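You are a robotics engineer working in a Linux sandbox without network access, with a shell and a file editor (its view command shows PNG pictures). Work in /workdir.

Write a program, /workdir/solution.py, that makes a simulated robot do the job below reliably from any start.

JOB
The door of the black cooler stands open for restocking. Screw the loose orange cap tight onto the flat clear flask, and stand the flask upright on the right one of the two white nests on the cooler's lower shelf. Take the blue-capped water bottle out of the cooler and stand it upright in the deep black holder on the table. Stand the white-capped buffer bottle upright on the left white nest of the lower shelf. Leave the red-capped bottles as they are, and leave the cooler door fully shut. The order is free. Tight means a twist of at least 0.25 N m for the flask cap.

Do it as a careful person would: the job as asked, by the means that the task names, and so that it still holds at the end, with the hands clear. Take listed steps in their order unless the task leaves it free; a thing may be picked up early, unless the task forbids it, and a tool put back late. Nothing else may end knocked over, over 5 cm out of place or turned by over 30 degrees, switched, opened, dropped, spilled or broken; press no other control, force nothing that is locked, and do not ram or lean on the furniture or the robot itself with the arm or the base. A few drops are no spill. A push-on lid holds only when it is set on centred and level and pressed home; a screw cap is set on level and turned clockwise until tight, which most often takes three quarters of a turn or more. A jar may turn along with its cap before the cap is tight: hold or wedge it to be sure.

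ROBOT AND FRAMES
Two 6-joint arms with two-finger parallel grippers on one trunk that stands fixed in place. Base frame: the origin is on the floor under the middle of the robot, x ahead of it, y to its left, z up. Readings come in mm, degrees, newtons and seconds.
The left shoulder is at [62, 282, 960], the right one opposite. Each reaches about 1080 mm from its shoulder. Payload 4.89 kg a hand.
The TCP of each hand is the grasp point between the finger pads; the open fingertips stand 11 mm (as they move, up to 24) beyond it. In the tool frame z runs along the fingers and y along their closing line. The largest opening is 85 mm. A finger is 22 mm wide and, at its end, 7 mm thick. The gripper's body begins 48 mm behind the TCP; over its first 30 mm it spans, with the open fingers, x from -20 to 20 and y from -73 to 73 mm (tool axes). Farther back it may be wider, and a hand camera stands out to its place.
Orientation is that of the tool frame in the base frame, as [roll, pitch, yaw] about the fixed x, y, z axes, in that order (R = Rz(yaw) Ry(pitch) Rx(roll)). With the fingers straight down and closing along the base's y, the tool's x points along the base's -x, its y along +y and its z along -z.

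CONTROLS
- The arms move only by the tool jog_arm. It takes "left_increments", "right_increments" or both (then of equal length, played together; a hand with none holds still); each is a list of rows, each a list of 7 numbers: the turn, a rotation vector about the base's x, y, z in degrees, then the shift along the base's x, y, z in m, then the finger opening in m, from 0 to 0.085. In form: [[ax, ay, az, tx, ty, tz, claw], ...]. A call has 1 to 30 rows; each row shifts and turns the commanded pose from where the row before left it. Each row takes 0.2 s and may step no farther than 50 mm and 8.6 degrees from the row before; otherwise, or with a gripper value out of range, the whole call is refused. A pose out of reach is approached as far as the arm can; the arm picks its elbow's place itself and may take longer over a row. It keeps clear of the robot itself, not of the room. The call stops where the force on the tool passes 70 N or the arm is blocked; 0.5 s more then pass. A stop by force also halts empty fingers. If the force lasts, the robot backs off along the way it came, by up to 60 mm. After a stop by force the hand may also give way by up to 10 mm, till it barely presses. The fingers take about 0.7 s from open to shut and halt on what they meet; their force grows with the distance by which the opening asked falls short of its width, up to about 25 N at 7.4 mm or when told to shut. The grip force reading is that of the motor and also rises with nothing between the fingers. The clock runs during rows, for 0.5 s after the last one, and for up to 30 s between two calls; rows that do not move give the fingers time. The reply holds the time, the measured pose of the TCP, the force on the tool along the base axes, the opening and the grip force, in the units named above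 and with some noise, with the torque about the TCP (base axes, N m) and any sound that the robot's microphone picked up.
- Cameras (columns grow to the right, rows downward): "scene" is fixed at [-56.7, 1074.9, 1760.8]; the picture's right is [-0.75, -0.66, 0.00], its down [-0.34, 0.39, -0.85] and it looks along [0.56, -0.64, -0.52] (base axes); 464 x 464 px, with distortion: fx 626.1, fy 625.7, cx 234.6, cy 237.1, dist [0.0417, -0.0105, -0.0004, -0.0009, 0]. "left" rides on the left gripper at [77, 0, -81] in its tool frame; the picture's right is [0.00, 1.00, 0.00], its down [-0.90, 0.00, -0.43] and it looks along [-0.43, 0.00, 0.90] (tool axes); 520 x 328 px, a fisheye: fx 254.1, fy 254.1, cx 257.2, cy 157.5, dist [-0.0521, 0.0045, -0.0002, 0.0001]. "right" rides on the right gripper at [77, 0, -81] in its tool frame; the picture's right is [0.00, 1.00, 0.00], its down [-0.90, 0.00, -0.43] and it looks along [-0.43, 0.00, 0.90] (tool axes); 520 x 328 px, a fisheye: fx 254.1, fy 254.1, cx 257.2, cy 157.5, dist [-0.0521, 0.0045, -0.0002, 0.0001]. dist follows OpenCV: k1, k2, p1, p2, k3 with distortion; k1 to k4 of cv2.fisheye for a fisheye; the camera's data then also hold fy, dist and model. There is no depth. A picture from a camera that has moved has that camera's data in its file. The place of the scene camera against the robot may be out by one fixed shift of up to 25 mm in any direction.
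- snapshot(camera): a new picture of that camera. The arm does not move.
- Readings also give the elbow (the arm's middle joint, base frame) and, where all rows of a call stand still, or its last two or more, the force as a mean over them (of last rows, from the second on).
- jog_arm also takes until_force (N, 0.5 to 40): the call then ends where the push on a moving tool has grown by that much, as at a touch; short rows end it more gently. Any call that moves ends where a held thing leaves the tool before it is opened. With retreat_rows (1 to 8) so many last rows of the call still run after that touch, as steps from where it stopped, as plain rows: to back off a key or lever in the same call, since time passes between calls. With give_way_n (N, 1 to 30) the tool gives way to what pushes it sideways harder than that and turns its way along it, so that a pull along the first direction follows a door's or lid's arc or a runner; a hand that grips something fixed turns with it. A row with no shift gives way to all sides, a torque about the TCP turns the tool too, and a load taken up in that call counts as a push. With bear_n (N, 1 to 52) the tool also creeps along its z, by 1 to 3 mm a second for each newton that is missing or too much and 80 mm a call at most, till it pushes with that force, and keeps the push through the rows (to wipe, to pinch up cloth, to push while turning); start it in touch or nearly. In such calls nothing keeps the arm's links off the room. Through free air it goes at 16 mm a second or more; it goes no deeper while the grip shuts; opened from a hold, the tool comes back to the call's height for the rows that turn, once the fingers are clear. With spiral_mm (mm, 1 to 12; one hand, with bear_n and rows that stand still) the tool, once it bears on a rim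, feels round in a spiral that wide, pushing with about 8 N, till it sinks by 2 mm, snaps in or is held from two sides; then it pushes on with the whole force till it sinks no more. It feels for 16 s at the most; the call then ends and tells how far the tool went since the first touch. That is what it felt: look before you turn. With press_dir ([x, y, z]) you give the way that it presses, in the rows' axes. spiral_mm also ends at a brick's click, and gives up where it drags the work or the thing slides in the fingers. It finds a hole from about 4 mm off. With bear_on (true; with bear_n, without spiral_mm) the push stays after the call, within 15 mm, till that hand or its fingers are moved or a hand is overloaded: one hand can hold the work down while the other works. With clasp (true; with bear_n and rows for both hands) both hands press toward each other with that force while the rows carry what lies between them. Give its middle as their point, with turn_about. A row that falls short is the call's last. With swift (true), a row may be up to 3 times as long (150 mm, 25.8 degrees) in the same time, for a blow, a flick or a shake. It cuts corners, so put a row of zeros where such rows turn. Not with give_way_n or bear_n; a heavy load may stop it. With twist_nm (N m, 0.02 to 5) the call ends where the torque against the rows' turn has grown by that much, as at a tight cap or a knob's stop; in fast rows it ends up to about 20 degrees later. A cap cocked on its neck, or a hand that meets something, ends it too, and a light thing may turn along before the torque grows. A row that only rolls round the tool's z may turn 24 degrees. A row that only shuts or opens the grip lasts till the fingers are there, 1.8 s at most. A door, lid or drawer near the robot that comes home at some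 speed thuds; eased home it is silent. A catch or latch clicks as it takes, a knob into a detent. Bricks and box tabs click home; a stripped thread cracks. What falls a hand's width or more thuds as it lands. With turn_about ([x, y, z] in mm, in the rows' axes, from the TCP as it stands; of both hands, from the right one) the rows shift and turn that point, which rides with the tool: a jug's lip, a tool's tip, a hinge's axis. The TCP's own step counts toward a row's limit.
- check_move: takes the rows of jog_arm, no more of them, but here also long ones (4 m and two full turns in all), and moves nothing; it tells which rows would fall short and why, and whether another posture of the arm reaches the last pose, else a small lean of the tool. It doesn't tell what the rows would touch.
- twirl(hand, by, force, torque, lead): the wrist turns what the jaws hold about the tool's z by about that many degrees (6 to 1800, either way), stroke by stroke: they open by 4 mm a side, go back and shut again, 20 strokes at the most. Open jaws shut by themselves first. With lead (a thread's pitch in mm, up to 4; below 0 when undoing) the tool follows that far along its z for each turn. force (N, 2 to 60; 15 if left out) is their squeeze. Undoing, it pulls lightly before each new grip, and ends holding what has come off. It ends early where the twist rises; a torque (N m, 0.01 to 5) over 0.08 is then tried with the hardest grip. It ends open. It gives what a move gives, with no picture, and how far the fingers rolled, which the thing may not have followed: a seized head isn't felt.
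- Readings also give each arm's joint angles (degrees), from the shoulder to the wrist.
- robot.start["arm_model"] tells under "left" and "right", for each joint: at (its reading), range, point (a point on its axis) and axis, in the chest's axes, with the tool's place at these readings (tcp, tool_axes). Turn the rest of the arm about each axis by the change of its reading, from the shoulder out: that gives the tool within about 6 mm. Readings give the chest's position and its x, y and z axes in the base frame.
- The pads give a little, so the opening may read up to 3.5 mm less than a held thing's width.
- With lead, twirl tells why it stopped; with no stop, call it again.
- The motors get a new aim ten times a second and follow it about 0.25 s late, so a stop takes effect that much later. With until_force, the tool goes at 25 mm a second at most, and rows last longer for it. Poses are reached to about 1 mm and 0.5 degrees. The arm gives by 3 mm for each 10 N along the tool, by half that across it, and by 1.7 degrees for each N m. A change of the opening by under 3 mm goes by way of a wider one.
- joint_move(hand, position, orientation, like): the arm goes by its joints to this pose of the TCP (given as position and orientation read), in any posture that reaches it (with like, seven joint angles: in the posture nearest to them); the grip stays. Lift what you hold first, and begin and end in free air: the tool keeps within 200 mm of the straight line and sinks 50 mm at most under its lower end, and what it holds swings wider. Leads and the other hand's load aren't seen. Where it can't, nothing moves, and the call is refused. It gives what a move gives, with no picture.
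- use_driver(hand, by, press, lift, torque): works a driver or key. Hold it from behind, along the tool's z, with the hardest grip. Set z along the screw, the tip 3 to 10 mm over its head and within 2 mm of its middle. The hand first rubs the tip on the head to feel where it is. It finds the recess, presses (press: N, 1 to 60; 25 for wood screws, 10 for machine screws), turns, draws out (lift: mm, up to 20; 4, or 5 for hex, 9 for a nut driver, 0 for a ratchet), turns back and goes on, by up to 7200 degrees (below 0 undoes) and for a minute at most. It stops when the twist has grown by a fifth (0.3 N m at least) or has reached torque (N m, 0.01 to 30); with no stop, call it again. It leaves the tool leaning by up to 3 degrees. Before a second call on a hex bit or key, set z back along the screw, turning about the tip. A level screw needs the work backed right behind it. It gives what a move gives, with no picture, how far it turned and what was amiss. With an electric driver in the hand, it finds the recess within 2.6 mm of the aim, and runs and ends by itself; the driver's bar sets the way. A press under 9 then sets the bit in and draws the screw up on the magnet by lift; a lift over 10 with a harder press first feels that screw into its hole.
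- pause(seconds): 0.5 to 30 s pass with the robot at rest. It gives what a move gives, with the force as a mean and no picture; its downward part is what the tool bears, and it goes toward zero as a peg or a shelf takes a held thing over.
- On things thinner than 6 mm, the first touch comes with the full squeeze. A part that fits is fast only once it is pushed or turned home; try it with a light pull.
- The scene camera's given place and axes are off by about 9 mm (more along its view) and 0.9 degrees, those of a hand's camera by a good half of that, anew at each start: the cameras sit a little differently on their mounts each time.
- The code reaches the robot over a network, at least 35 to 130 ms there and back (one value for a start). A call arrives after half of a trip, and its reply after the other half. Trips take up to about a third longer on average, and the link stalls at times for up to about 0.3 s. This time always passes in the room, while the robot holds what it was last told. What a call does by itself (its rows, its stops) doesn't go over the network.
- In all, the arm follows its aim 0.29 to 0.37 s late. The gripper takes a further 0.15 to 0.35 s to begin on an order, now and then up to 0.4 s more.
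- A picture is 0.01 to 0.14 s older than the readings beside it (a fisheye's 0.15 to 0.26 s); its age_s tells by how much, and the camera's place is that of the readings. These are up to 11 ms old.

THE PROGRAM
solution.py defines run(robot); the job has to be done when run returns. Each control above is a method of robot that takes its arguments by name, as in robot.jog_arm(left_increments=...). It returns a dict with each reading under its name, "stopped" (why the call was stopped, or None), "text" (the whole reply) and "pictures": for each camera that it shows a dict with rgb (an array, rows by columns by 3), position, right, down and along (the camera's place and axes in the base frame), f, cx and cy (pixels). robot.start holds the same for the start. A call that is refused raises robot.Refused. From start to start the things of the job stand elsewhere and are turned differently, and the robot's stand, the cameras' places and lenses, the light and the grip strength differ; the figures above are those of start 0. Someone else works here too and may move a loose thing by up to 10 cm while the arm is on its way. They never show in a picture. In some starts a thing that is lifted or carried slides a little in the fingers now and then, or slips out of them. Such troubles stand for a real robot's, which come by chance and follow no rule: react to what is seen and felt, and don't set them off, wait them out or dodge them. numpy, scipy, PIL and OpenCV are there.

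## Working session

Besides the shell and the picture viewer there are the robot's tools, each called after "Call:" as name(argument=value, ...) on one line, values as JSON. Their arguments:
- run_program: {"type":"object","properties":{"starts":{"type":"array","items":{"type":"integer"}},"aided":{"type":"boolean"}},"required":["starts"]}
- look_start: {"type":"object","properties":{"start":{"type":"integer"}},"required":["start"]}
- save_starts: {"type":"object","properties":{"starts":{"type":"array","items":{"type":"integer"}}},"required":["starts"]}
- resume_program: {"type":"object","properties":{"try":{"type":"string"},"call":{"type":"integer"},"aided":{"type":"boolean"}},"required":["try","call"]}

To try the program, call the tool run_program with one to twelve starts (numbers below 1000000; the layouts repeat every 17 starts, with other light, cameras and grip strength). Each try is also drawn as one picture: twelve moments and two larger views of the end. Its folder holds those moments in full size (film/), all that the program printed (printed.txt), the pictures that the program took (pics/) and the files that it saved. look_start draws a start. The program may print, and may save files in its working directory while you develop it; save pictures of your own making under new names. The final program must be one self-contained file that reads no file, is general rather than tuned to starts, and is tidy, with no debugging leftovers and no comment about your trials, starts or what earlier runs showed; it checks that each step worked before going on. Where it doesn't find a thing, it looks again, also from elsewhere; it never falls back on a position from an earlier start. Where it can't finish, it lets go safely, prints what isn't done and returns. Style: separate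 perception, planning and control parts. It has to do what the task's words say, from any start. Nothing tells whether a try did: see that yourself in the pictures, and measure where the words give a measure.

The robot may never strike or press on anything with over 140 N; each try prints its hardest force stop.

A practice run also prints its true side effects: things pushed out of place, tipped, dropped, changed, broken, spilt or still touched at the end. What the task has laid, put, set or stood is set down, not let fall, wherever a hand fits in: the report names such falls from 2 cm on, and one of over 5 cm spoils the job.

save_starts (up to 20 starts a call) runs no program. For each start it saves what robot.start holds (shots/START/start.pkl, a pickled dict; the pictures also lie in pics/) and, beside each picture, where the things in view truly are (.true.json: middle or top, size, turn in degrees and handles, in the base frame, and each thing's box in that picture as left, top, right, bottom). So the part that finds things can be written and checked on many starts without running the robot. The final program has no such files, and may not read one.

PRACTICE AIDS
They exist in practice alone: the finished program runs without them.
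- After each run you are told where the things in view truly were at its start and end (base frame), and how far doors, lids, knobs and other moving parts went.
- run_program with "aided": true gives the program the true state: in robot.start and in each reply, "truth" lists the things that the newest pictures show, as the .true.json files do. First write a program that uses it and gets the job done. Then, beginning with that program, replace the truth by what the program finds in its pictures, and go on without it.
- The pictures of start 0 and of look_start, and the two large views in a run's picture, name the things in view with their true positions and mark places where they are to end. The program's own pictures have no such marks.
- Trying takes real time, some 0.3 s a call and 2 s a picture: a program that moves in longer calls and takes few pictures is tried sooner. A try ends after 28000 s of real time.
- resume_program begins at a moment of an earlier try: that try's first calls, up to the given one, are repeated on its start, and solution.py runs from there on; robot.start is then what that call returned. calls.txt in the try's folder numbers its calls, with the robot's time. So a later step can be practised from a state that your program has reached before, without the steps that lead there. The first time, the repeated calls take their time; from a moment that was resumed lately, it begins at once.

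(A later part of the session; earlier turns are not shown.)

View /workdir/runs/049_start122/film.png

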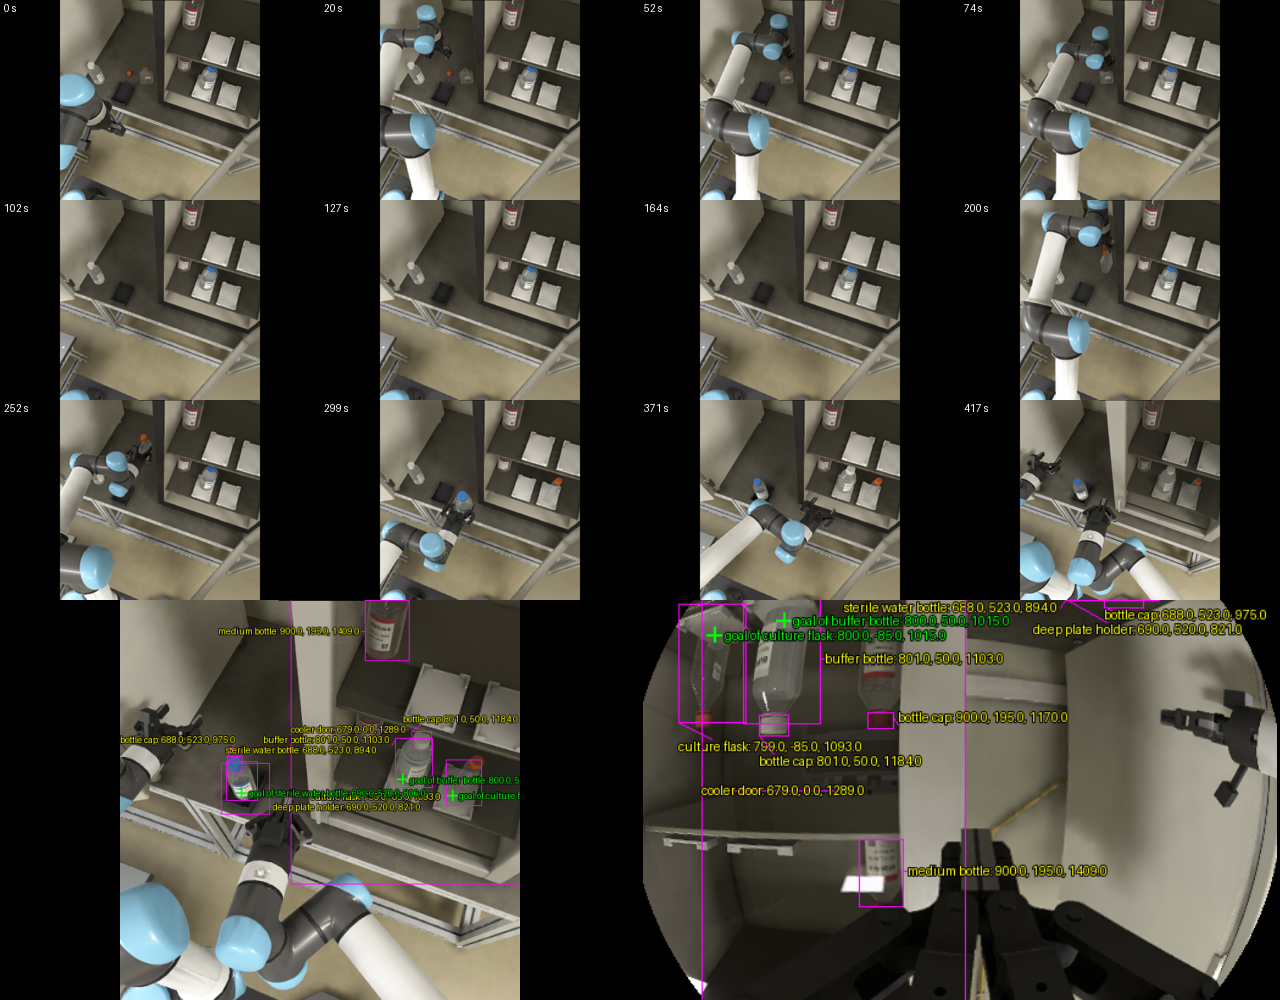

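Call:
run_program(starts=[123,124,125,126,127,128,129,130,131,132,133])

```text
start 123: the program ran to its end; ended at 555 s after 273 calls; force stops 0; side effects: none; picture: runs/050_start123/film.png
truly, at the start (base frame, mm): culture flask middle [909.0, 485.0, 878.0], turned 3.0 degrees; lower right cooler nest top [850.0, -85.0, 1015.0], turned -90.0 degrees; sterile water bottle middle [850.0, 50.0, 1103.0], turned -90.0 degrees; deep plate holder seat top [740.0, 386.0, 806.0], turned -90.0 degrees; buffer bottle middle [826.0, 648.0, 888.0], turned -179.0 degrees; lower left cooler nest top [850.0, 50.0, 1015.0], turned -90.0 degrees; cooler door middle [458.0, -156.0, 1289.0], turned to 65.0 degrees (shut 0.0, open 120.0)
truly, at the end (base frame, mm): culture flask middle [848.0, -84.0, 1093.0], turned 168.0 degrees; lower right cooler nest top [850.0, -85.0, 1015.0], turned -90.0 degrees; sterile water bottle middle [739.0, 386.0, 894.0], turned -75.0 degrees; deep plate holder seat top [740.0, 386.0, 806.0], turned -90.0 degrees; buffer bottle middle [851.0, 48.0, 1103.0], turned 151.0 degrees; lower left cooler nest top [850.0, 50.0, 1015.0], turned -90.0 degrees; cooler door middle [729.0, 0.0, 1289.0], turned to -0.0 degrees (shut 0.0, open 120.0); bottle cap middle [739.0, 386.0, 975.0], turned -75.0 degrees; bottle cap middle [851.0, 48.0, 1184.0], turned 151.0 degrees; bottle cap middle [950.0, 195.0, 1170.0], turned -86.0 degrees; deep plate holder middle [740.0, 386.0, 821.0], turned -90.0 degrees; medium bottle middle [950.0, 195.0, 1409.0], turned -95.0 degrees
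truly, parts that move: cooler door turns from 0 (shut) to 120 (open) degrees: 65 at the start, -0 to 65 on the way, -0 at the end
The cap is tight: it resists with 0.41 N m.
Mishap: the flask slid too far in the fingers.
Mishap: the buffer bottle slid too far in the fingers.
The job is done.

start 124: the program ran to its end; ended at 396 s after 177 calls; force stops 0; side effects: none; picture: runs/050_start124/film.png
truly, at the start (base frame, mm): culture flask middle [884.0, 418.0, 878.0], turned 86.0 degrees; lower right cooler nest top [800.0, -135.0, 1015.0], turned -90.0 degrees; sterile water bottle middle [800.0, 0.0, 1103.0], turned -90.0 degrees; deep plate holder seat top [722.0, 420.0, 806.0], turned -90.0 degrees; buffer bottle middle [700.0, 654.0, 888.0], turned -48.0 degrees; lower left cooler nest top [800.0, 0.0, 1015.0], turned -90.0 degrees; cooler door middle [408.0, -206.0, 1289.0], turned to 65.0 degrees (shut 0.0, open 120.0)
truly, at the end (base frame, mm): culture flask middle [800.0, -136.0, 1093.0], turned -13.0 degrees; lower right cooler nest top [800.0, -135.0, 1015.0], turned -90.0 degrees; sterile water bottle middle [723.0, 418.0, 894.0], turned -84.0 degrees; deep plate holder seat top [722.0, 420.0, 806.0], turned -90.0 degrees; buffer bottle middle [802.0, -1.0, 1103.0], turned -80.0 degrees; lower left cooler nest top [800.0, 0.0, 1015.0], turned -90.0 degrees; cooler door middle [679.0, -50.0, 1289.0], turned to -0.0 degrees (shut 0.0, open 120.0); bottle cap middle [723.0, 418.0, 975.0], turned -84.0 degrees; bottle cap middle [802.0, -1.0, 1184.0], turned -80.0 degrees; deep plate holder middle [722.0, 420.0, 821.0], turned -90.0 degrees; bottle cap middle [900.0, 145.0, 1170.0], turned -86.0 degrees; medium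 bottle middle [900.0, 145.0, 1409.0], turned -95.0 degrees
truly, parts that move: cooler door turns from 0 (shut) to 120 (open) degrees: 65 at the start, 0 to 65 on the way, -0 at the end
The cap is tight: it resists with 0.42 N m.
The job is done.

start 125: the program ran to its end; ended at 450 s after 204 calls; force stops 0; side effects: none; picture: runs/050_start125/film.png
truly, at the start (base frame, mm): culture flask middle [865.0, 456.0, 878.0], turned -152.0 degrees; lower right cooler nest top [800.0, -85.0, 1015.0], turned -90.0 degrees; sterile water bottle middle [802.0, 32.0, 1103.0], turned -10.0 degrees; deep plate holder seat top [690.0, 413.0, 806.0], turned -90.0 degrees; buffer bottle middle [646.0, 661.0, 888.0], turned -40.0 degrees; lower left cooler nest top [800.0, 50.0, 1015.0], turned -90.0 degrees; cooler door middle [408.0, -156.0, 1289.0], turned to 65.0 degrees (shut 0.0, open 120.0)
truly, at the end (base frame, mm): culture flask middle [802.0, -84.0, 1093.0], turned 170.0 degrees; lower right cooler nest top [800.0, -85.0, 1015.0], turned -90.0 degrees; sterile water bottle middle [691.0, 411.0, 894.0], turned 0.0 degrees; deep plate holder seat top [690.0, 413.0, 806.0], turned -90.0 degrees; buffer bottle middle [799.0, 50.0, 1103.0], turned -50.0 degrees; lower left cooler nest top [800.0, 50.0, 1015.0], turned -90.0 degrees; cooler door middle [679.0, 0.0, 1289.0], turned to -0.0 degrees (shut 0.0, open 120.0); bottle cap middle [691.0, 411.0, 975.0], turned 0.0 degrees; bottle cap middle [799.0, 50.0, 1184.0], turned -50.0 degrees; deep plate holder middle [690.0, 413.0, 821.0], turned -90.0 degrees; bottle cap middle [900.0, 195.0, 1170.0], turned -86.0 degrees; medium bottle middle [900.0, 195.0, 1409.0], turned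 -95.0 degrees
truly, parts that move: cooler door turns from 0 (shut) to 120 (open) degrees: 65 at the start, -0 to 65 on the way, -0 at the end
The cap is tight: it resists with 0.37 N m.
The job is done.

start 126: the program ran to its end; ended at 428 s after 195 calls; force stops 0; side effects: none; picture: runs/050_start126/film.png
truly, at the start (base frame, mm): culture flask middle [789.0, 469.0, 878.0], turned 74.0 degrees; lower right cooler nest top [750.0, -85.0, 1015.0], turned -90.0 degrees; sterile water bottle middle [750.0, 50.0, 1103.0], turned -90.0 degrees; deep plate holder seat top [640.0, 433.0, 806.0], turned -90.0 degrees; buffer bottle middle [748.0, 719.0, 888.0], turned -101.0 degrees; lower left cooler nest top [750.0, 50.0, 1015.0], turned -90.0 degrees; cooler door middle [358.0, -156.0, 1289.0], turned to 65.0 degrees (shut 0.0, open 120.0)
truly, at the end (base frame, mm): culture flask middle [750.0, -85.0, 1093.0], turned -12.0 degrees; lower right cooler nest top [750.0, -85.0, 1015.0], turned -90.0 degrees; sterile water bottle middle [639.0, 432.0, 894.0], turned -97.0 degrees; deep plate holder seat top [640.0, 433.0, 806.0], turned -90.0 degrees; buffer bottle middle [751.0, 48.0, 1103.0], turned -153.0 degrees; lower left cooler nest top [750.0, 50.0, 1015.0], turned -90.0 degrees; cooler door middle [629.0, 0.0, 1289.0], turned to -0.0 degrees (shut 0.0, open 120.0); bottle cap middle [639.0, 432.0, 975.0], turned -97.0 degrees; bottle cap middle [751.0, 48.0, 1184.0], turned -153.0 degrees; deep plate holder middle [640.0, 433.0, 821.0], turned -90.0 degrees; bottle cap middle [850.0, 195.0, 1170.0], turned -86.0 degrees; medium bottle middle [850.0, 195.0, 1409.0], turned -95.0 degrees; flask cap middle [750.0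, -85.0, 1166.0], turned -18.0 degrees
truly, parts that move: cooler door turns from 0 (shut) to 120 (open) degrees: 65 at the start, -0 to 65 on the way, -0 at the end
The cap is tight: it resists with 0.38 N m.
The job is done.

start 127: the program ran to its end; ended at 434 s after 194 calls; force stops 0; side effects: none; picture: runs/050_start127/film.png
truly, at the start (base frame, mm): culture flask middle [819.0, 355.0, 878.0], turned 36.0 degrees; lower right cooler nest top [800.0, -135.0, 1015.0], turned -90.0 degrees; sterile water bottle middle [800.0, 0.0, 1103.0], turned -90.0 degrees; deep plate holder seat top [690.0, 386.0, 806.0], turned -90.0 degrees; buffer bottle middle [775.0, 564.0, 888.0], turned 17.0 degrees; lower left cooler nest top [800.0, 0.0, 1015.0], turned -90.0 degrees; cooler door middle [408.0, -206.0, 1289.0], turned to 65.0 degrees (shut 0.0, open 120.0)
truly, at the end (base frame, mm): culture flask middle [797.0, -134.0, 1093.0], turned -12.0 degrees; lower right cooler nest top [800.0, -135.0, 1015.0], turned -90.0 degrees; sterile water bottle middle [691.0, 386.0, 894.0], turned -77.0 degrees; deep plate holder seat top [690.0, 386.0, 806.0], turned -90.0 degrees; buffer bottle middle [800.0, 0.0, 1103.0], turned 11.0 degrees; lower left cooler nest top [800.0, 0.0, 1015.0], turned -90.0 degrees; cooler door middle [679.0, -50.0, 1289.0], turned to -0.0 degrees (shut 0.0, open 120.0); bottle cap middle [691.0, 386.0, 975.0], turned -77.0 degrees; bottle cap middle [800.0, 0.0, 1184.0], turned 11.0 degrees; deep plate holder middle [690.0, 386.0, 821.0], turned -90.0 degrees; bottle cap middle [900.0, 145.0, 1170.0], turned -86.0 degrees; medium bottle middle [900.0, 145.0, 1409.0], turned -95.0 degrees
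truly, parts that move: cooler door turns from 0 (shut) to 120 (open) degrees: 65 at the start, 0 to 65 on the way, -0 at the end
The cap is tight: it resists with 0.46 N m.
The job is done.

start 128: the program ran to its end; ended at 433 s after 188 calls; force stops 0; side effects: none; picture: runs/050_start128/film.png
truly, at the start (base frame, mm): culture flask middle [900.0, 346.0, 878.0], turned -90.0 degrees; lower right cooler nest top [850.0, -135.0, 1015.0], turned -90.0 degrees; sterile water bottle middle [866.0, -1.0, 1103.0], turned -23.0 degrees; deep plate holder seat top [740.0, 386.0, 806.0], turned -90.0 degrees; buffer bottle middle [769.0, 606.0, 888.0], turned 78.0 degrees; lower left cooler nest top [850.0, 0.0, 1015.0], turned -90.0 degrees; cooler door middle [458.0, -206.0, 1289.0], turned to 65.0 degrees (shut 0.0, open 120.0)
truly, at the end (base frame, mm): culture flask middle [849.0, -134.0, 1093.0], turned 168.0 degrees; lower right cooler nest top [850.0, -135.0, 1015.0], turned -90.0 degrees; sterile water bottle middle [739.0, 387.0, 894.0], turned -16.0 degrees; deep plate holder seat top [740.0, 386.0, 806.0], turned -90.0 degrees; buffer bottle middle [851.0, -1.0, 1103.0], turned 69.0 degrees; lower left cooler nest top [850.0, 0.0, 1015.0], turned -90.0 degrees; cooler door middle [729.0, -50.0, 1289.0], turned to -0.0 degrees (shut 0.0, open 120.0); bottle cap middle [739.0, 387.0, 975.0], turned -16.0 degrees; bottle cap middle [851.0, -1.0, 1184.0], turned 69.0 degrees; deep plate holder middle [740.0, 386.0, 821.0], turned -90.0 degrees; bottle cap middle [950.0, 145.0, 1170.0], turned -86.0 degrees; medium bottle middle [950.0, 145.0, 1409.0], turned -95.0 degrees
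truly, parts that move: cooler door turns from 0 (shut) to 120 (open) degrees: 65 at the start, 0 to 65 on the way, -0 at the end
The cap is tight: it resists with 0.46 N m.
The job is done.

start 129: the program ran to its end; ended at 418 s after 181 calls; force stops 0; side effects: none; picture: runs/050_start129/film.png
truly, at the start (base frame, mm): culture flask middle [871.0, 388.0, 878.0], turned 139.0 degrees; lower right cooler nest top [800.0, -135.0, 1015.0], turned -90.0 degrees; sterile water bottle middle [793.0, 18.0, 1103.0], turned 5.0 degrees; deep plate holder seat top [690.0, 366.0, 806.0], turned -90.0 degrees; buffer bottle middle [711.0, 650.0, 888.0], turned 145.0 degrees; lower left cooler nest top [800.0, 0.0, 1015.0], turned -90.0 degrees; cooler door middle [408.0, -206.0, 1289.0], turned to 65.0 degrees (shut 0.0, open 120.0)
truly, at the end (base frame, mm): culture flask middle [800.0, -135.0, 1093.0], turned -12.0 degrees; lower right cooler nest top [800.0, -135.0, 1015.0], turned -90.0 degrees; sterile water bottle middle [688.0, 366.0, 894.0], turned 10.0 degrees; deep plate holder seat top [690.0, 366.0, 806.0], turned -90.0 degrees; buffer bottle middle [799.0, 0.0, 1103.0], turned 122.0 degrees; lower left cooler nest top [800.0, 0.0, 1015.0], turned -90.0 degrees; cooler door middle [679.0, -50.0, 1289.0], turned to -0.0 degrees (shut 0.0, open 120.0); bottle cap middle [688.0, 366.0, 975.0], turned 10.0 degrees; bottle cap middle [799.0, 0.0, 1184.0], turned 122.0 degrees; deep plate holder middle [690.0, 366.0, 821.0], turned -90.0 degrees; bottle cap middle [900.0, 145.0, 1170.0], turned -86.0 degrees; medium bottle middle [900.0, 145.0, 1409.0], turned -95.0 degrees
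truly, parts that move: cooler door turns from 0 (shut) to 120 (open) degrees: 65 at the start, -0 to 65 on the way, -0 at the end
The cap is tight: it resists with 0.47 N m.
The job is done.

start 130: the program ran to its end; ended at 448 s after 199 calls; force stops 0; side effects: none; picture: runs/050_start130/film.png
truly, at the start (base frame, mm): culture flask middle [818.0, 361.0, 878.0], turned -9.0 degrees; lower right cooler nest top [800.0, -135.0, 1015.0], turned -90.0 degrees; sterile water bottle middle [777.0, -11.0, 1103.0], turned -90.0 degrees; deep plate holder seat top [690.0, 448.0, 806.0], turned -90.0 degrees; buffer bottle middle [777.0, 617.0, 888.0], turned -92.0 degrees; lower left cooler nest top [800.0, 0.0, 1015.0], turned -90.0 degrees; cooler door middle [408.0, -206.0, 1289.0], turned to 65.0 degrees (shut 0.0, open 120.0)
truly, at the end (base frame, mm): culture flask middle [799.0, -135.0, 1093.0], turned 171.0 degrees; lower right cooler nest top [800.0, -135.0, 1015.0], turned -90.0 degrees; sterile water bottle middle [687.0, 447.0, 894.0], turned -79.0 degrees; deep plate holder seat top [690.0, 448.0, 806.0], turned -90.0 degrees; buffer bottle middle [800.0, 2.0, 1103.0], turned -118.0 degrees; lower left cooler nest top [800.0, 0.0, 1015.0], turned -90.0 degrees; cooler door middle [679.0, -50.0, 1289.0], turned to -0.0 degrees (shut 0.0, open 120.0); bottle cap middle [687.0, 447.0, 975.0], turned -79.0 degrees; deep plate holder middle [690.0, 448.0, 821.0], turned -90.0 degrees; bottle cap middle [800.0, 2.0, 1184.0], turned -118.0 degrees; bottle cap middle [900.0, 145.0, 1170.0], turned -86.0 degrees; medium bottle middle [900.0, 145.0, 1409.0], turned -95.0 degrees
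truly, parts that move: cooler door turns from 0 (shut) to 120 (open) degrees: 65 at the start, -0 to 65 on the way, -0 at the end
The cap is tight: it resists with 0.43 N m.
The job is done.

start 131: the program ran to its end; ended at 441 s after 198 calls; force stops 0; side effects: none; picture: runs/050_start131/film.png
truly, at the start (base frame, mm): culture flask middle [879.0, 402.0, 878.0], turned -96.0 degrees; lower right cooler nest top [800.0, -135.0, 1015.0], turned -90.0 degrees; sterile water bottle middle [800.0, 0.0, 1103.0], turned -90.0 degrees; deep plate holder seat top [690.0, 359.0, 806.0], turned -90.0 degrees; buffer bottle middle [781.0, 560.0, 888.0], turned 92.0 degrees; lower left cooler nest top [800.0, 0.0, 1015.0], turned -90.0 degrees; cooler door middle [408.0, -206.0, 1289.0], turned to 65.0 degrees (shut 0.0, open 120.0)
truly, at the end (base frame, mm): culture flask middle [798.0, -135.0, 1093.0], turned 168.0 degrees; lower right cooler nest top [800.0, -135.0, 1015.0], turned -90.0 degrees; sterile water bottle middle [692.0, 359.0, 894.0], turned -75.0 degrees; deep plate holder seat top [690.0, 359.0, 806.0], turned -90.0 degrees; buffer bottle middle [800.0, 0.0, 1103.0], turned 77.0 degrees; lower left cooler nest top [800.0, 0.0, 1015.0], turned -90.0 degrees; cooler door middle [679.0, -50.0, 1289.0], turned to -0.0 degrees (shut 0.0, open 120.0); bottle cap middle [692.0, 359.0, 975.0], turned -75.0 degrees; bottle cap middle [800.0, 0.0, 1184.0], turned 77.0 degrees; deep plate holder middle [690.0, 359.0, 821.0], turned -90.0 degrees; bottle cap middle [900.0, 145.0, 1170.0], turned -86.0 degrees; medium bottle middle [900.0, 145.0, 1409.0], turned -95.0 degrees
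truly, parts that move: cooler door turns from 0 (shut) to 120 (open) degrees: 65 at the start, -0 to 65 on the way, -0 at the end
The cap is tight: it resists with 0.38 N m.
The job is done.

start 132: the program ran to its end; ended at 426 s after 184 calls; force stops 0; side effects: none; picture: runs/050_start132/film.png
truly, at the start (base frame, mm): culture flask middle [868.0, 415.0, 878.0], turned 113.0 degrees; lower right cooler nest top [800.0, -135.0, 1015.0], turned -90.0 degrees; sterile water bottle middle [800.0, 0.0, 1103.0], turned -90.0 degrees; deep plate holder seat top [690.0, 444.0, 806.0], turned -90.0 degrees; buffer bottle middle [699.0, 571.0, 888.0], turned 63.0 degrees; lower left cooler nest top [800.0, 0.0, 1015.0], turned -90.0 degrees; cooler door middle [408.0, -206.0, 1289.0], turned to 65.0 degrees (shut 0.0, open 120.0)
truly, at the end (base frame, mm): culture flask middle [796.0, -136.0, 1093.0], turned -12.0 degrees; lower right cooler nest top [800.0, -135.0, 1015.0], turned -90.0 degrees; sterile water bottle middle [688.0, 445.0, 894.0], turned -78.0 degrees; deep plate holder seat top [690.0, 444.0, 806.0], turned -90.0 degrees; buffer bottle middle [799.0, 2.0, 1103.0], turned 66.0 degrees; lower left cooler nest top [800.0, 0.0, 1015.0], turned -90.0 degrees; cooler door middle [679.0, -50.0, 1289.0], turned to -0.0 degrees (shut 0.0, open 120.0); bottle cap middle [688.0, 445.0, 975.0], turned -78.0 degrees; bottle cap middle [799.0, 2.0, 1184.0], turned 66.0 degrees; deep plate holder middle [690.0, 444.0, 821.0], turned -90.0 degrees; bottle cap middle [900.0, 145.0, 1170.0], turned -86.0 degrees; medium bottle middle [900.0, 145.0, 1409.0], turned -95.0 degrees
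truly, parts that move: cooler door turns from 0 (shut) to 120 (open) degrees: 65 at the start, -0 to 65 on the way, -0 at the end
The cap is tight: it resists with 0.39 N m.
The job is done.

start 133: the program ran to its end; ended at 414 s after 183 calls; force stops 0; side effects: none; picture: runs/050_start133/film.png
truly, at the start (base frame, mm): culture flask middle [885.0, 344.0, 878.0], turned 71.0 degrees; lower right cooler nest top [800.0, -135.0, 1015.0], turned -90.0 degrees; sterile water bottle middle [784.0, -1.0, 1103.0], turned 83.0 degrees; deep plate holder seat top [690.0, 385.0, 806.0], turned -90.0 degrees; buffer bottle middle [720.0, 621.0, 888.0], turned -11.0 degrees; lower left cooler nest top [800.0, 0.0, 1015.0], turned -90.0 degrees; cooler door middle [408.0, -206.0, 1289.0], turned to 65.0 degrees (shut 0.0, open 120.0)
truly, at the end (base frame, mm): culture flask middle [799.0, -134.0, 1093.0], turned -10.0 degrees; lower right cooler nest top [800.0, -135.0, 1015.0], turned -90.0 degrees; sterile water bottle middle [689.0, 383.0, 894.0], turned 93.0 degrees; deep plate holder seat top [690.0, 385.0, 806.0], turned -90.0 degrees; buffer bottle middle [799.0, -1.0, 1103.0], turned -21.0 degrees; lower left cooler nest top [800.0, 0.0, 1015.0], turned -90.0 degrees; cooler door middle [679.0, -50.0, 1289.0], turned to -0.0 degrees (shut 0.0, open 120.0); bottle cap middle [689.0, 383.0, 975.0], turned 93.0 degrees; bottle cap middle [799.0, -1.0, 1184.0], turned -21.0 degrees; deep plate holder middle [690.0, 385.0, 821.0], turned -90.0 degrees; bottle cap middle [900.0, 145.0, 1170.0], turned -86.0 degrees; medium bottle middle [900.0, 145.0, 1409.0], turned -95.0 degrees
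truly, parts that move: cooler door turns from 0 (shut) to 120 (open) degrees: 65 at the start, 0 to 65 on the way, -0 at the end
The cap is tight: it resists with 0.43 N m.
The job is done.
```

```bash
cd /workdir; head -5 runs/050_start123/calls.txt | cut -c1-220; grep -il "thud" runs/049_*/calls.txt runs/050_*/calls.txt; grep -c "left the tool" runs/049_*/calls.txt runs/050_*/calls.txt | grep -v ":0"; md5sum solution.py
```

```text
1 2.9 s jog_arm
2 4.2 s jog_arm
3 4.2 s snapshot
4 6.8 s jog_arm
5 6.9 s snapshot
fd611fd09019e8a52106b1f7d9eedc2a  solution.py
```

View /workdir/runs/050_start123/film.png

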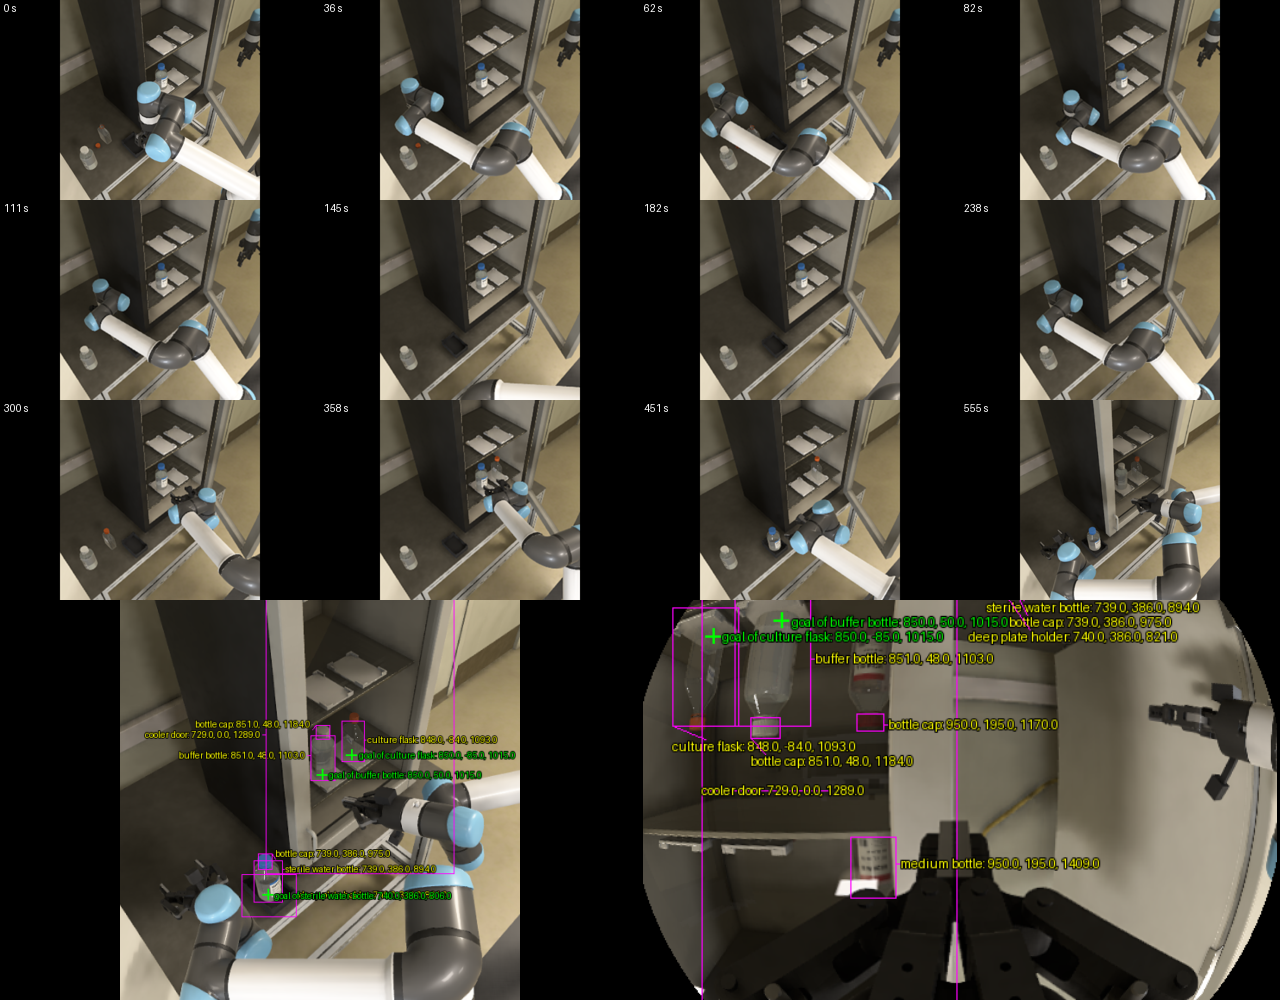

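Call:
run_program(starts=[5001,5002,5003,5004,5005,5006,5007,5008,5009,5010,5011,5012])

```text
start 5001: the program ran to its end; ended at 414 s after 182 calls; force stops 0; side effects: none; picture: runs/051_start5001/film.png
truly, at the start (base frame, mm): culture flask middle [842.0, 416.0, 878.0], turned -65.0 degrees; lower right cooler nest top [800.0, -85.0, 1015.0], turned -90.0 degrees; sterile water bottle middle [819.0, 46.0, 1103.0], turned -54.0 degrees; deep plate holder seat top [690.0, 520.0, 806.0], turned -90.0 degrees; buffer bottle middle [739.0, 720.0, 888.0], turned -1.0 degrees; lower left cooler nest top [800.0, 50.0, 1015.0], turned -90.0 degrees; cooler door middle [408.0, -156.0, 1289.0], turned to 65.0 degrees (shut 0.0, open 120.0)
truly, at the end (base frame, mm): culture flask middle [799.0, -85.0, 1093.0], turned 168.0 degrees; lower right cooler nest top [800.0, -85.0, 1015.0], turned -90.0 degrees; sterile water bottle middle [692.0, 520.0, 894.0], turned -54.0 degrees; deep plate holder seat top [690.0, 520.0, 806.0], turned -90.0 degrees; buffer bottle middle [801.0, 49.0, 1103.0], turned -45.0 degrees; cooler door middle [679.0, 0.0, 1289.0], turned to -0.0 degrees (shut 0.0, open 120.0); bottle cap middle [692.0, 520.0, 975.0], turned -54.0 degrees; deep plate holder middle [690.0, 520.0, 821.0], turned -90.0 degrees; bottle cap middle [801.0, 49.0, 1184.0], turned -45.0 degrees; bottle cap middle [900.0, 195.0, 1170.0], turned -86.0 degrees; medium bottle middle [900.0, 195.0, 1409.0], turned -95.0 degrees
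truly, parts that move: cooler door turns from 0 (shut) to 120 (open) degrees: 65 at the start, -0 to 65 on the way, -0 at the end
The cap is tight: it resists with 0.42 N m.
The job is done.

start 5002: the program ran to its end; ended at 439 s after 197 calls; force stops 0; side effects: none; picture: runs/051_start5002/film.png
truly, at the start (base frame, mm): culture flask middle [909.0, 485.0, 878.0], turned 3.0 degrees; lower right cooler nest top [850.0, -85.0, 1015.0], turned -90.0 degrees; sterile water bottle middle [850.0, 50.0, 1103.0], turned -90.0 degrees; deep plate holder seat top [740.0, 386.0, 806.0], turned -90.0 degrees; buffer bottle middle [826.0, 648.0, 888.0], turned -179.0 degrees; cooler door middle [458.0, -156.0, 1289.0], turned to 65.0 degrees (shut 0.0, open 120.0)
truly, at the end (base frame, mm): culture flask middle [848.0, -86.0, 1093.0], turned 169.0 degrees; lower right cooler nest top [850.0, -85.0, 1015.0], turned -90.0 degrees; sterile water bottle middle [738.0, 386.0, 894.0], turned -77.0 degrees; deep plate holder seat top [740.0, 386.0, 806.0], turned -90.0 degrees; buffer bottle middle [850.0, 50.0, 1103.0], turned 150.0 degrees; lower left cooler nest top [850.0, 50.0, 1015.0], turned -90.0 degrees; cooler door middle [729.0, 0.0, 1289.0], turned to -0.0 degrees (shut 0.0, open 120.0); bottle cap middle [738.0, 386.0, 975.0], turned -77.0 degrees; bottle cap middle [850.0, 50.0, 1184.0], turned 150.0 degrees; bottle cap middle [950.0, 195.0, 1170.0], turned -86.0 degrees; deep plate holder middle [740.0, 386.0, 821.0], turned -90.0 degrees; medium bottle middle [950.0, 195.0, 1409.0], turned -95.0 degrees
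truly, parts that move: cooler door turns from 0 (shut) to 120 (open) degrees: 65 at the start, -0 to 65 on the way, -0 at the end
The cap is tight: it resists with 0.43 N m.
The job is done.

start 5003: the program ran to its end; ended at 404 s after 173 calls; force stops 0; side effects: none; picture: runs/051_start5003/film.png
truly, at the start (base frame, mm): culture flask middle [884.0, 418.0, 878.0], turned 86.0 degrees; lower right cooler nest top [800.0, -135.0, 1015.0], turned -90.0 degrees; sterile water bottle middle [800.0, 0.0, 1103.0], turned -90.0 degrees; deep plate holder seat top [722.0, 420.0, 806.0], turned -90.0 degrees; buffer bottle middle [700.0, 654.0, 888.0], turned -48.0 degrees; lower left cooler nest top [800.0, 0.0, 1015.0], turned -90.0 degrees; cooler door middle [408.0, -206.0, 1289.0], turned to 65.0 degrees (shut 0.0, open 120.0)
truly, at the end (base frame, mm): culture flask middle [799.0, -135.0, 1093.0], turned -13.0 degrees; lower right cooler nest top [800.0, -135.0, 1015.0], turned -90.0 degrees; sterile water bottle middle [722.0, 417.0, 894.0], turned -85.0 degrees; deep plate holder seat top [722.0, 420.0, 806.0], turned -90.0 degrees; buffer bottle middle [800.0, 1.0, 1103.0], turned -80.0 degrees; lower left cooler nest top [800.0, 0.0, 1015.0], turned -90.0 degrees; cooler door middle [679.0, -50.0, 1289.0], turned to -0.0 degrees (shut 0.0, open 120.0); bottle cap middle [722.0, 417.0, 975.0], turned -85.0 degrees; bottle cap middle [800.0, 1.0, 1184.0], turned -80.0 degrees; deep plate holder middle [722.0, 420.0, 821.0], turned -90.0 degrees; bottle cap middle [900.0, 145.0, 1170.0], turned -86.0 degrees; medium bottle middle [900.0, 145.0, 1409.0], turned -95.0 degrees
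truly, parts that move: cooler door turns from 0 (shut) to 120 (open) degrees: 65 at the start, 0 to 65 on the way, -0 at the end
The cap is tight: it resists with 0.43 N m.
The job is done.

start 5004: the program ran to its end; ended at 420 s after 186 calls; force stops 0; side effects: none; picture: runs/051_start5004/film.png
truly, at the start (base frame, mm): culture flask middle [865.0, 456.0, 878.0], turned -152.0 degrees; lower right cooler nest top [800.0, -85.0, 1015.0], turned -90.0 degrees; sterile water bottle middle [802.0, 32.0, 1103.0], turned -10.0 degrees; deep plate holder seat top [690.0, 413.0, 806.0], turned -90.0 degrees; buffer bottle middle [646.0, 661.0, 888.0], turned -40.0 degrees; lower left cooler nest top [800.0, 50.0, 1015.0], turned -90.0 degrees; cooler door middle [408.0, -156.0, 1289.0], turned to 65.0 degrees (shut 0.0, open 120.0); bottle cap middle [646.0, 661.0, 969.0], turned -40.0 degrees
truly, at the end (base frame, mm): culture flask middle [798.0, -84.0, 1093.0], turned 171.0 degrees; lower right cooler nest top [800.0, -85.0, 1015.0], turned -90.0 degrees; sterile water bottle middle [691.0, 413.0, 894.0], turned 0.0 degrees; deep plate holder seat top [690.0, 413.0, 806.0], turned -90.0 degrees; buffer bottle middle [803.0, 49.0, 1103.0], turned -51.0 degrees; lower left cooler nest top [800.0, 50.0, 1015.0], turned -90.0 degrees; cooler door middle [679.0, 0.0, 1289.0], turned to -0.0 degrees (shut 0.0, open 120.0); bottle cap middle [691.0, 413.0, 975.0], turned 0.0 degrees; bottle cap middle [803.0, 49.0, 1184.0], turned -51.0 degrees; deep plate holder middle [690.0, 413.0, 821.0], turned -90.0 degrees; bottle cap middle [900.0, 195.0, 1170.0], turned -86.0 degrees; medium bottle middle [900.0, 195.0, 1409.0], turned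 -95.0 degrees
truly, parts that move: cooler door turns from 0 (shut) to 120 (open) degrees: 65 at the start, -0 to 65 on the way, -0 at the end
The cap is tight: it resists with 0.48 N m.
The job is done.

start 5005: the program ran to its end; ended at 462 s after 213 calls; force stops 0; side effects: none; picture: runs/051_start5005/film.png
truly, at the start (base frame, mm): culture flask middle [789.0, 469.0, 878.0], turned 74.0 degrees; lower right cooler nest top [750.0, -85.0, 1015.0], turned -90.0 degrees; sterile water bottle middle [750.0, 50.0, 1103.0], turned -90.0 degrees; deep plate holder seat top [640.0, 433.0, 806.0], turned -90.0 degrees; buffer bottle middle [748.0, 719.0, 888.0], turned -101.0 degrees; lower left cooler nest top [750.0, 50.0, 1015.0], turned -90.0 degrees; cooler door middle [358.0, -156.0, 1289.0], turned to 65.0 degrees (shut 0.0, open 120.0)
truly, at the end (base frame, mm): culture flask middle [746.0, -83.0, 1093.0], turned -12.0 degrees; lower right cooler nest top [750.0, -85.0, 1015.0], turned -90.0 degrees; sterile water bottle middle [640.0, 431.0, 894.0], turned -88.0 degrees; deep plate holder seat top [640.0, 433.0, 806.0], turned -90.0 degrees; buffer bottle middle [750.0, 51.0, 1103.0], turned -148.0 degrees; lower left cooler nest top [750.0, 50.0, 1015.0], turned -90.0 degrees; cooler door middle [629.0, 0.0, 1289.0], turned to -0.0 degrees (shut 0.0, open 120.0); bottle cap middle [640.0, 431.0, 975.0], turned -88.0 degrees; bottle cap middle [750.0, 51.0, 1184.0], turned -148.0 degrees; deep plate holder middle [640.0, 433.0, 821.0], turned -90.0 degrees; bottle cap middle [850.0, 195.0, 1170.0], turned -86.0 degrees; medium bottle middle [850.0, 195.0, 1409.0], turned -95.0 degrees; flask cap middle [746.0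, -83.0, 1166.0], turned -20.0 degrees
truly, parts that move: cooler door turns from 0 (shut) to 120 (open) degrees: 65 at the start, -0 to 65 on the way, -0 at the end
The cap is tight: it resists with 0.37 N m.
The job is done.

start 5006: the program ran to its end; ended at 409 s after 181 calls; force stops 0; side effects: none; picture: runs/051_start5006/film.png
truly, at the start (base frame, mm): culture flask middle [819.0, 355.0, 878.0], turned 36.0 degrees; lower right cooler nest top [800.0, -135.0, 1015.0], turned -90.0 degrees; sterile water bottle middle [800.0, 0.0, 1103.0], turned -90.0 degrees; deep plate holder seat top [690.0, 386.0, 806.0], turned -90.0 degrees; buffer bottle middle [775.0, 564.0, 888.0], turned 17.0 degrees; lower left cooler nest top [800.0, 0.0, 1015.0], turned -90.0 degrees; cooler door middle [408.0, -206.0, 1289.0], turned to 65.0 degrees (shut 0.0, open 120.0)
truly, at the end (base frame, mm): culture flask middle [799.0, -135.0, 1093.0], turned -12.0 degrees; lower right cooler nest top [800.0, -135.0, 1015.0], turned -90.0 degrees; sterile water bottle middle [692.0, 389.0, 894.0], turned -85.0 degrees; deep plate holder seat top [690.0, 386.0, 806.0], turned -90.0 degrees; buffer bottle middle [801.0, 0.0, 1103.0], turned 9.0 degrees; lower left cooler nest top [800.0, 0.0, 1015.0], turned -90.0 degrees; cooler door middle [679.0, -50.0, 1289.0], turned to -0.0 degrees (shut 0.0, open 120.0); bottle cap middle [692.0, 389.0, 975.0], turned -85.0 degrees; bottle cap middle [801.0, 0.0, 1184.0], turned 9.0 degrees; deep plate holder middle [690.0, 386.0, 821.0], turned -90.0 degrees; bottle cap middle [900.0, 145.0, 1170.0], turned -86.0 degrees; medium bottle middle [900.0, 145.0, 1409.0], turned -95.0 degrees
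truly, parts that move: cooler door turns from 0 (shut) to 120 (open) degrees: 65 at the start, 0 to 65 on the way, -0 at the end
The cap is tight: it resists with 0.39 N m.
The job is done.

start 5007: the program ran to its end; ended at 400 s after 179 calls; force stops 0; side effects: none; picture: runs/051_start5007/film.png
truly, at the start (base frame, mm): culture flask middle [900.0, 346.0, 878.0], turned -90.0 degrees; lower right cooler nest top [850.0, -135.0, 1015.0], turned -90.0 degrees; sterile water bottle middle [866.0, -1.0, 1103.0], turned -23.0 degrees; deep plate holder seat top [740.0, 386.0, 806.0], turned -90.0 degrees; buffer bottle middle [769.0, 606.0, 888.0], turned 78.0 degrees; lower left cooler nest top [850.0, 0.0, 1015.0], turned -90.0 degrees; cooler door middle [458.0, -206.0, 1289.0], turned to 65.0 degrees (shut 0.0, open 120.0)
truly, at the end (base frame, mm): culture flask middle [848.0, -136.0, 1093.0], turned 168.0 degrees; lower right cooler nest top [850.0, -135.0, 1015.0], turned -90.0 degrees; sterile water bottle middle [743.0, 383.0, 894.0], turned -22.0 degrees; deep plate holder seat top [740.0, 386.0, 806.0], turned -90.0 degrees; buffer bottle middle [852.0, -1.0, 1103.0], turned 67.0 degrees; lower left cooler nest top [850.0, 0.0, 1015.0], turned -90.0 degrees; cooler door middle [729.0, -50.0, 1289.0], turned to -0.0 degrees (shut 0.0, open 120.0); bottle cap middle [743.0, 383.0, 975.0], turned -22.0 degrees; bottle cap middle [852.0, -1.0, 1184.0], turned 67.0 degrees; deep plate holder middle [740.0, 386.0, 821.0], turned -90.0 degrees; bottle cap middle [950.0, 145.0, 1170.0], turned -86.0 degrees; medium bottle middle [950.0, 145.0, 1409.0], turned -95.0 degrees
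truly, parts that move: cooler door turns from 0 (shut) to 120 (open) degrees: 65 at the start, 0 to 65 on the way, -0 at the end
The cap is tight: it resists with 0.43 N m.
The job is done.

start 5008: the program ran to its end; ended at 419 s after 198 calls; force stops 0; side effects: none; picture: runs/051_start5008/film.png
truly, at the start (base frame, mm): culture flask middle [871.0, 388.0, 878.0], turned 139.0 degrees; lower right cooler nest top [800.0, -135.0, 1015.0], turned -90.0 degrees; sterile water bottle middle [793.0, 18.0, 1103.0], turned 5.0 degrees; deep plate holder seat top [690.0, 366.0, 806.0], turned -90.0 degrees; buffer bottle middle [711.0, 650.0, 888.0], turned 145.0 degrees; lower left cooler nest top [800.0, 0.0, 1015.0], turned -90.0 degrees; cooler door middle [408.0, -206.0, 1289.0], turned to 65.0 degrees (shut 0.0, open 120.0)
truly, at the end (base frame, mm): culture flask middle [802.0, -138.0, 1093.0], turned -13.0 degrees; lower right cooler nest top [800.0, -135.0, 1015.0], turned -90.0 degrees; sterile water bottle middle [690.0, 365.0, 894.0], turned 10.0 degrees; deep plate holder seat top [690.0, 366.0, 806.0], turned -90.0 degrees; buffer bottle middle [800.0, -2.0, 1103.0], turned 123.0 degrees; lower left cooler nest top [800.0, 0.0, 1015.0], turned -90.0 degrees; cooler door middle [679.0, -50.0, 1289.0], turned to -0.0 degrees (shut 0.0, open 120.0); bottle cap middle [690.0, 365.0, 975.0], turned 10.0 degrees; bottle cap middle [800.0, -2.0, 1184.0], turned 123.0 degrees; deep plate holder middle [690.0, 366.0, 821.0], turned -90.0 degrees; bottle cap middle [900.0, 145.0, 1170.0], turned -86.0 degrees; medium bottle middle [900.0, 145.0, 1409.0], turned -95.0 degrees
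truly, parts that move: cooler door turns from 0 (shut) to 120 (open) degrees: 65 at the start, 0 to 65 on the way, -0 at the end
The cap is tight: it resists with 0.39 N m.
The job is done.

start 5009: the program ran to its end; ended at 408 s after 176 calls; force stops 0; side effects: none; picture: runs/051_start5009/film.png
truly, at the start (base frame, mm): culture flask middle [818.0, 361.0, 878.0], turned -9.0 degrees; lower right cooler nest top [800.0, -135.0, 1015.0], turned -90.0 degrees; sterile water bottle middle [777.0, -11.0, 1103.0], turned -90.0 degrees; deep plate holder seat top [690.0, 448.0, 806.0], turned -90.0 degrees; buffer bottle middle [777.0, 617.0, 888.0], turned -92.0 degrees; lower left cooler nest top [800.0, 0.0, 1015.0], turned -90.0 degrees; cooler door middle [408.0, -206.0, 1289.0], turned to 65.0 degrees (shut 0.0, open 120.0)
truly, at the end (base frame, mm): culture flask middle [801.0, -135.0, 1093.0], turned 171.0 degrees; lower right cooler nest top [800.0, -135.0, 1015.0], turned -90.0 degrees; sterile water bottle middle [691.0, 449.0, 894.0], turned -80.0 degrees; deep plate holder seat top [690.0, 448.0, 806.0], turned -90.0 degrees; buffer bottle middle [801.0, 0.0, 1103.0], turned -117.0 degrees; cooler door middle [679.0, -50.0, 1289.0], turned to -0.0 degrees (shut 0.0, open 120.0); bottle cap middle [691.0, 449.0, 975.0], turned -80.0 degrees; deep plate holder middle [690.0, 448.0, 821.0], turned -90.0 degrees; bottle cap middle [801.0, 0.0, 1184.0], turned -117.0 degrees; bottle cap middle [900.0, 145.0, 1170.0], turned -86.0 degrees; medium bottle middle [900.0, 145.0, 1409.0], turned -95.0 degrees
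truly, parts that move: cooler door turns from 0 (shut) to 120 (open) degrees: 65 at the start, 0 to 65 on the way, -0 at the end
The cap is tight: it resists with 0.46 N m.
The job is done.

start 5010: the program ran to its end; ended at 440 s after 195 calls; force stops 0; side effects: none; picture: runs/051_start5010/film.png
truly, at the start (base frame, mm): culture flask middle [879.0, 402.0, 878.0], turned -96.0 degrees; lower right cooler nest top [800.0, -135.0, 1015.0], turned -90.0 degrees; sterile water bottle middle [800.0, 0.0, 1103.0], turned -90.0 degrees; deep plate holder seat top [690.0, 359.0, 806.0], turned -90.0 degrees; buffer bottle middle [781.0, 560.0, 888.0], turned 92.0 degrees; lower left cooler nest top [800.0, 0.0, 1015.0], turned -90.0 degrees; cooler door middle [408.0, -206.0, 1289.0], turned to 65.0 degrees (shut 0.0, open 120.0)
truly, at the end (base frame, mm): culture flask middle [803.0, -136.0, 1093.0], turned 168.0 degrees; lower right cooler nest top [800.0, -135.0, 1015.0], turned -90.0 degrees; sterile water bottle middle [689.0, 360.0, 894.0], turned -84.0 degrees; deep plate holder seat top [690.0, 359.0, 806.0], turned -90.0 degrees; buffer bottle middle [800.0, 1.0, 1103.0], turned 76.0 degrees; lower left cooler nest top [800.0, 0.0, 1015.0], turned -90.0 degrees; cooler door middle [679.0, -50.0, 1289.0], turned to -0.0 degrees (shut 0.0, open 120.0); bottle cap middle [689.0, 360.0, 975.0], turned -84.0 degrees; bottle cap middle [800.0, 1.0, 1184.0], turned 76.0 degrees; deep plate holder middle [690.0, 359.0, 821.0], turned -90.0 degrees; bottle cap middle [900.0, 145.0, 1170.0], turned -86.0 degrees; medium bottle middle [900.0, 145.0, 1409.0], turned -95.0 degrees
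truly, parts that move: cooler door turns from 0 (shut) to 120 (open) degrees: 65 at the start, 0 to 65 on the way, -0 at the end
The cap is tight: it resists with 0.39 N m.
The job is done.

start 5011: the program ran to its end; ended at 407 s after 174 calls; force stops 0; side effects: none; picture: runs/051_start5011/film.png
truly, at the start (base frame, mm): culture flask middle [868.0, 415.0, 878.0], turned 113.0 degrees; lower right cooler nest top [800.0, -135.0, 1015.0], turned -90.0 degrees; sterile water bottle middle [800.0, 0.0, 1103.0], turned -90.0 degrees; deep plate holder seat top [690.0, 444.0, 806.0], turned -90.0 degrees; buffer bottle middle [699.0, 571.0, 888.0], turned 63.0 degrees; lower left cooler nest top [800.0, 0.0, 1015.0], turned -90.0 degrees; cooler door middle [408.0, -206.0, 1289.0], turned to 65.0 degrees (shut 0.0, open 120.0); bottle cap middle [699.0, 571.0, 969.0], turned 63.0 degrees
truly, at the end (base frame, mm): culture flask middle [801.0, -134.0, 1093.0], turned -13.0 degrees; lower right cooler nest top [800.0, -135.0, 1015.0], turned -90.0 degrees; sterile water bottle middle [690.0, 443.0, 894.0], turned -85.0 degrees; deep plate holder seat top [690.0, 444.0, 806.0], turned -90.0 degrees; buffer bottle middle [800.0, 1.0, 1103.0], turned 56.0 degrees; lower left cooler nest top [800.0, 0.0, 1015.0], turned -90.0 degrees; cooler door middle [679.0, -50.0, 1289.0], turned to -0.0 degrees (shut 0.0, open 120.0); bottle cap middle [690.0, 443.0, 975.0], turned -85.0 degrees; bottle cap middle [800.0, 1.0, 1184.0], turned 56.0 degrees; deep plate holder middle [690.0, 444.0, 821.0], turned -90.0 degrees; bottle cap middle [900.0, 145.0, 1170.0], turned -86.0 degrees; medium bottle middle [900.0, 145.0, 1409.0], turned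 -95.0 degrees
truly, parts that move: cooler door turns from 0 (shut) to 120 (open) degrees: 65 at the start, 0 to 65 on the way, -0 at the end
The cap is tight: it resists with 0.47 N m.
The job is done.

start 5012: the program ran to its end; ended at 395 s after 173 calls; force stops 0; side effects: none; picture: runs/051_start5012/film.png
truly, at the start (base frame, mm): culture flask middle [885.0, 344.0, 878.0], turned 71.0 degrees; lower right cooler nest top [800.0, -135.0, 1015.0], turned -90.0 degrees; sterile water bottle middle [784.0, -1.0, 1103.0], turned 83.0 degrees; deep plate holder seat top [690.0, 385.0, 806.0], turned -90.0 degrees; buffer bottle middle [720.0, 621.0, 888.0], turned -11.0 degrees; cooler door middle [408.0, -206.0, 1289.0], turned to 65.0 degrees (shut 0.0, open 120.0)
truly, at the end (base frame, mm): culture flask middle [799.0, -135.0, 1093.0], turned -12.0 degrees; lower right cooler nest top [800.0, -135.0, 1015.0], turned -90.0 degrees; sterile water bottle middle [692.0, 386.0, 894.0], turned 91.0 degrees; deep plate holder seat top [690.0, 385.0, 806.0], turned -90.0 degrees; buffer bottle middle [801.0, -1.0, 1103.0], turned -18.0 degrees; lower left cooler nest top [800.0, 0.0, 1015.0], turned -90.0 degrees; cooler door middle [679.0, -50.0, 1289.0], turned to -0.0 degrees (shut 0.0, open 120.0); bottle cap middle [692.0, 386.0, 975.0], turned 91.0 degrees; bottle cap middle [801.0, -1.0, 1184.0], turned -18.0 degrees; deep plate holder middle [690.0, 385.0, 821.0], turned -90.0 degrees; bottle cap middle [900.0, 145.0, 1170.0], turned -86.0 degrees; medium bottle middle [900.0, 145.0, 1409.0], turned -95.0 degrees
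truly, parts that move: cooler door turns from 0 (shut) to 120 (open) degrees: 65 at the start, -0 to 65 on the way, -0 at the end
The cap is tight: it resists with 0.40 N m.
The job is done.
```

```bash
cd /workdir; md5sum solution.py runs/049_start117/solution.py runs/051_start5012/solution.py; grep -n "^import\|^from\|print(" solution.py; grep -n -i -w "truth\|trial\|debug\|todo\|pickle" solution.py; cat runs/049_*/printed.txt runs/05[01]_*/printed.txt | sort | uniq -c
```

```text
fd611fd09019e8a52106b1f7d9eedc2a  solution.py
fd611fd09019e8a52106b1f7d9eedc2a  runs/049_start117/solution.py
fd611fd09019e8a52106b1f7d9eedc2a  runs/051_start5012/solution.py
7:from collections import namedtuple
8:from contextlib import contextmanager, suppress
9:from copy import copy
10:from functools import cached_property, partial
12:import cv2
13:import numpy as np
14:from scipy.spatial.transform import Rotation
1499:                print(f"Mishap: {problem}.")
1849:        print(f"The cap is tight: it resists with {twists[-1]:.2f} N m.")
1933:        print(f"Stopped: {problem}. Not done: {', '.join(job.undone())}.")
1935:        print("The job is done.")
      1 Mishap: the buffer bottle slid too far in the fingers.
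      1 Mishap: the flask slid too far in the fingers.
      2 The cap is tight: it resists with 0.37 N m.
      2 The cap is tight: it resists with 0.38 N m.
      4 The cap is tight: it resists with 0.39 N m.
      1 The cap is tight: it resists with 0.40 N m.
      2 The cap is tight: it resists with 0.41 N m.
      2 The cap is tight: it resists with 0.42 N m.
      5 The cap is tight: it resists with 0.43 N m.
      1 The cap is tight: it resists with 0.44 N m.
      2 The cap is tight: it resists with 0.45 N m.
      4 The cap is tight: it resists with 0.46 N m.
      2 The cap is tight: it resists with 0.47 N m.
      1 The cap is tight: it resists with 0.48 N m.
      1 The cap is tight: it resists with 0.49 N m.
     29 The job is done.
```

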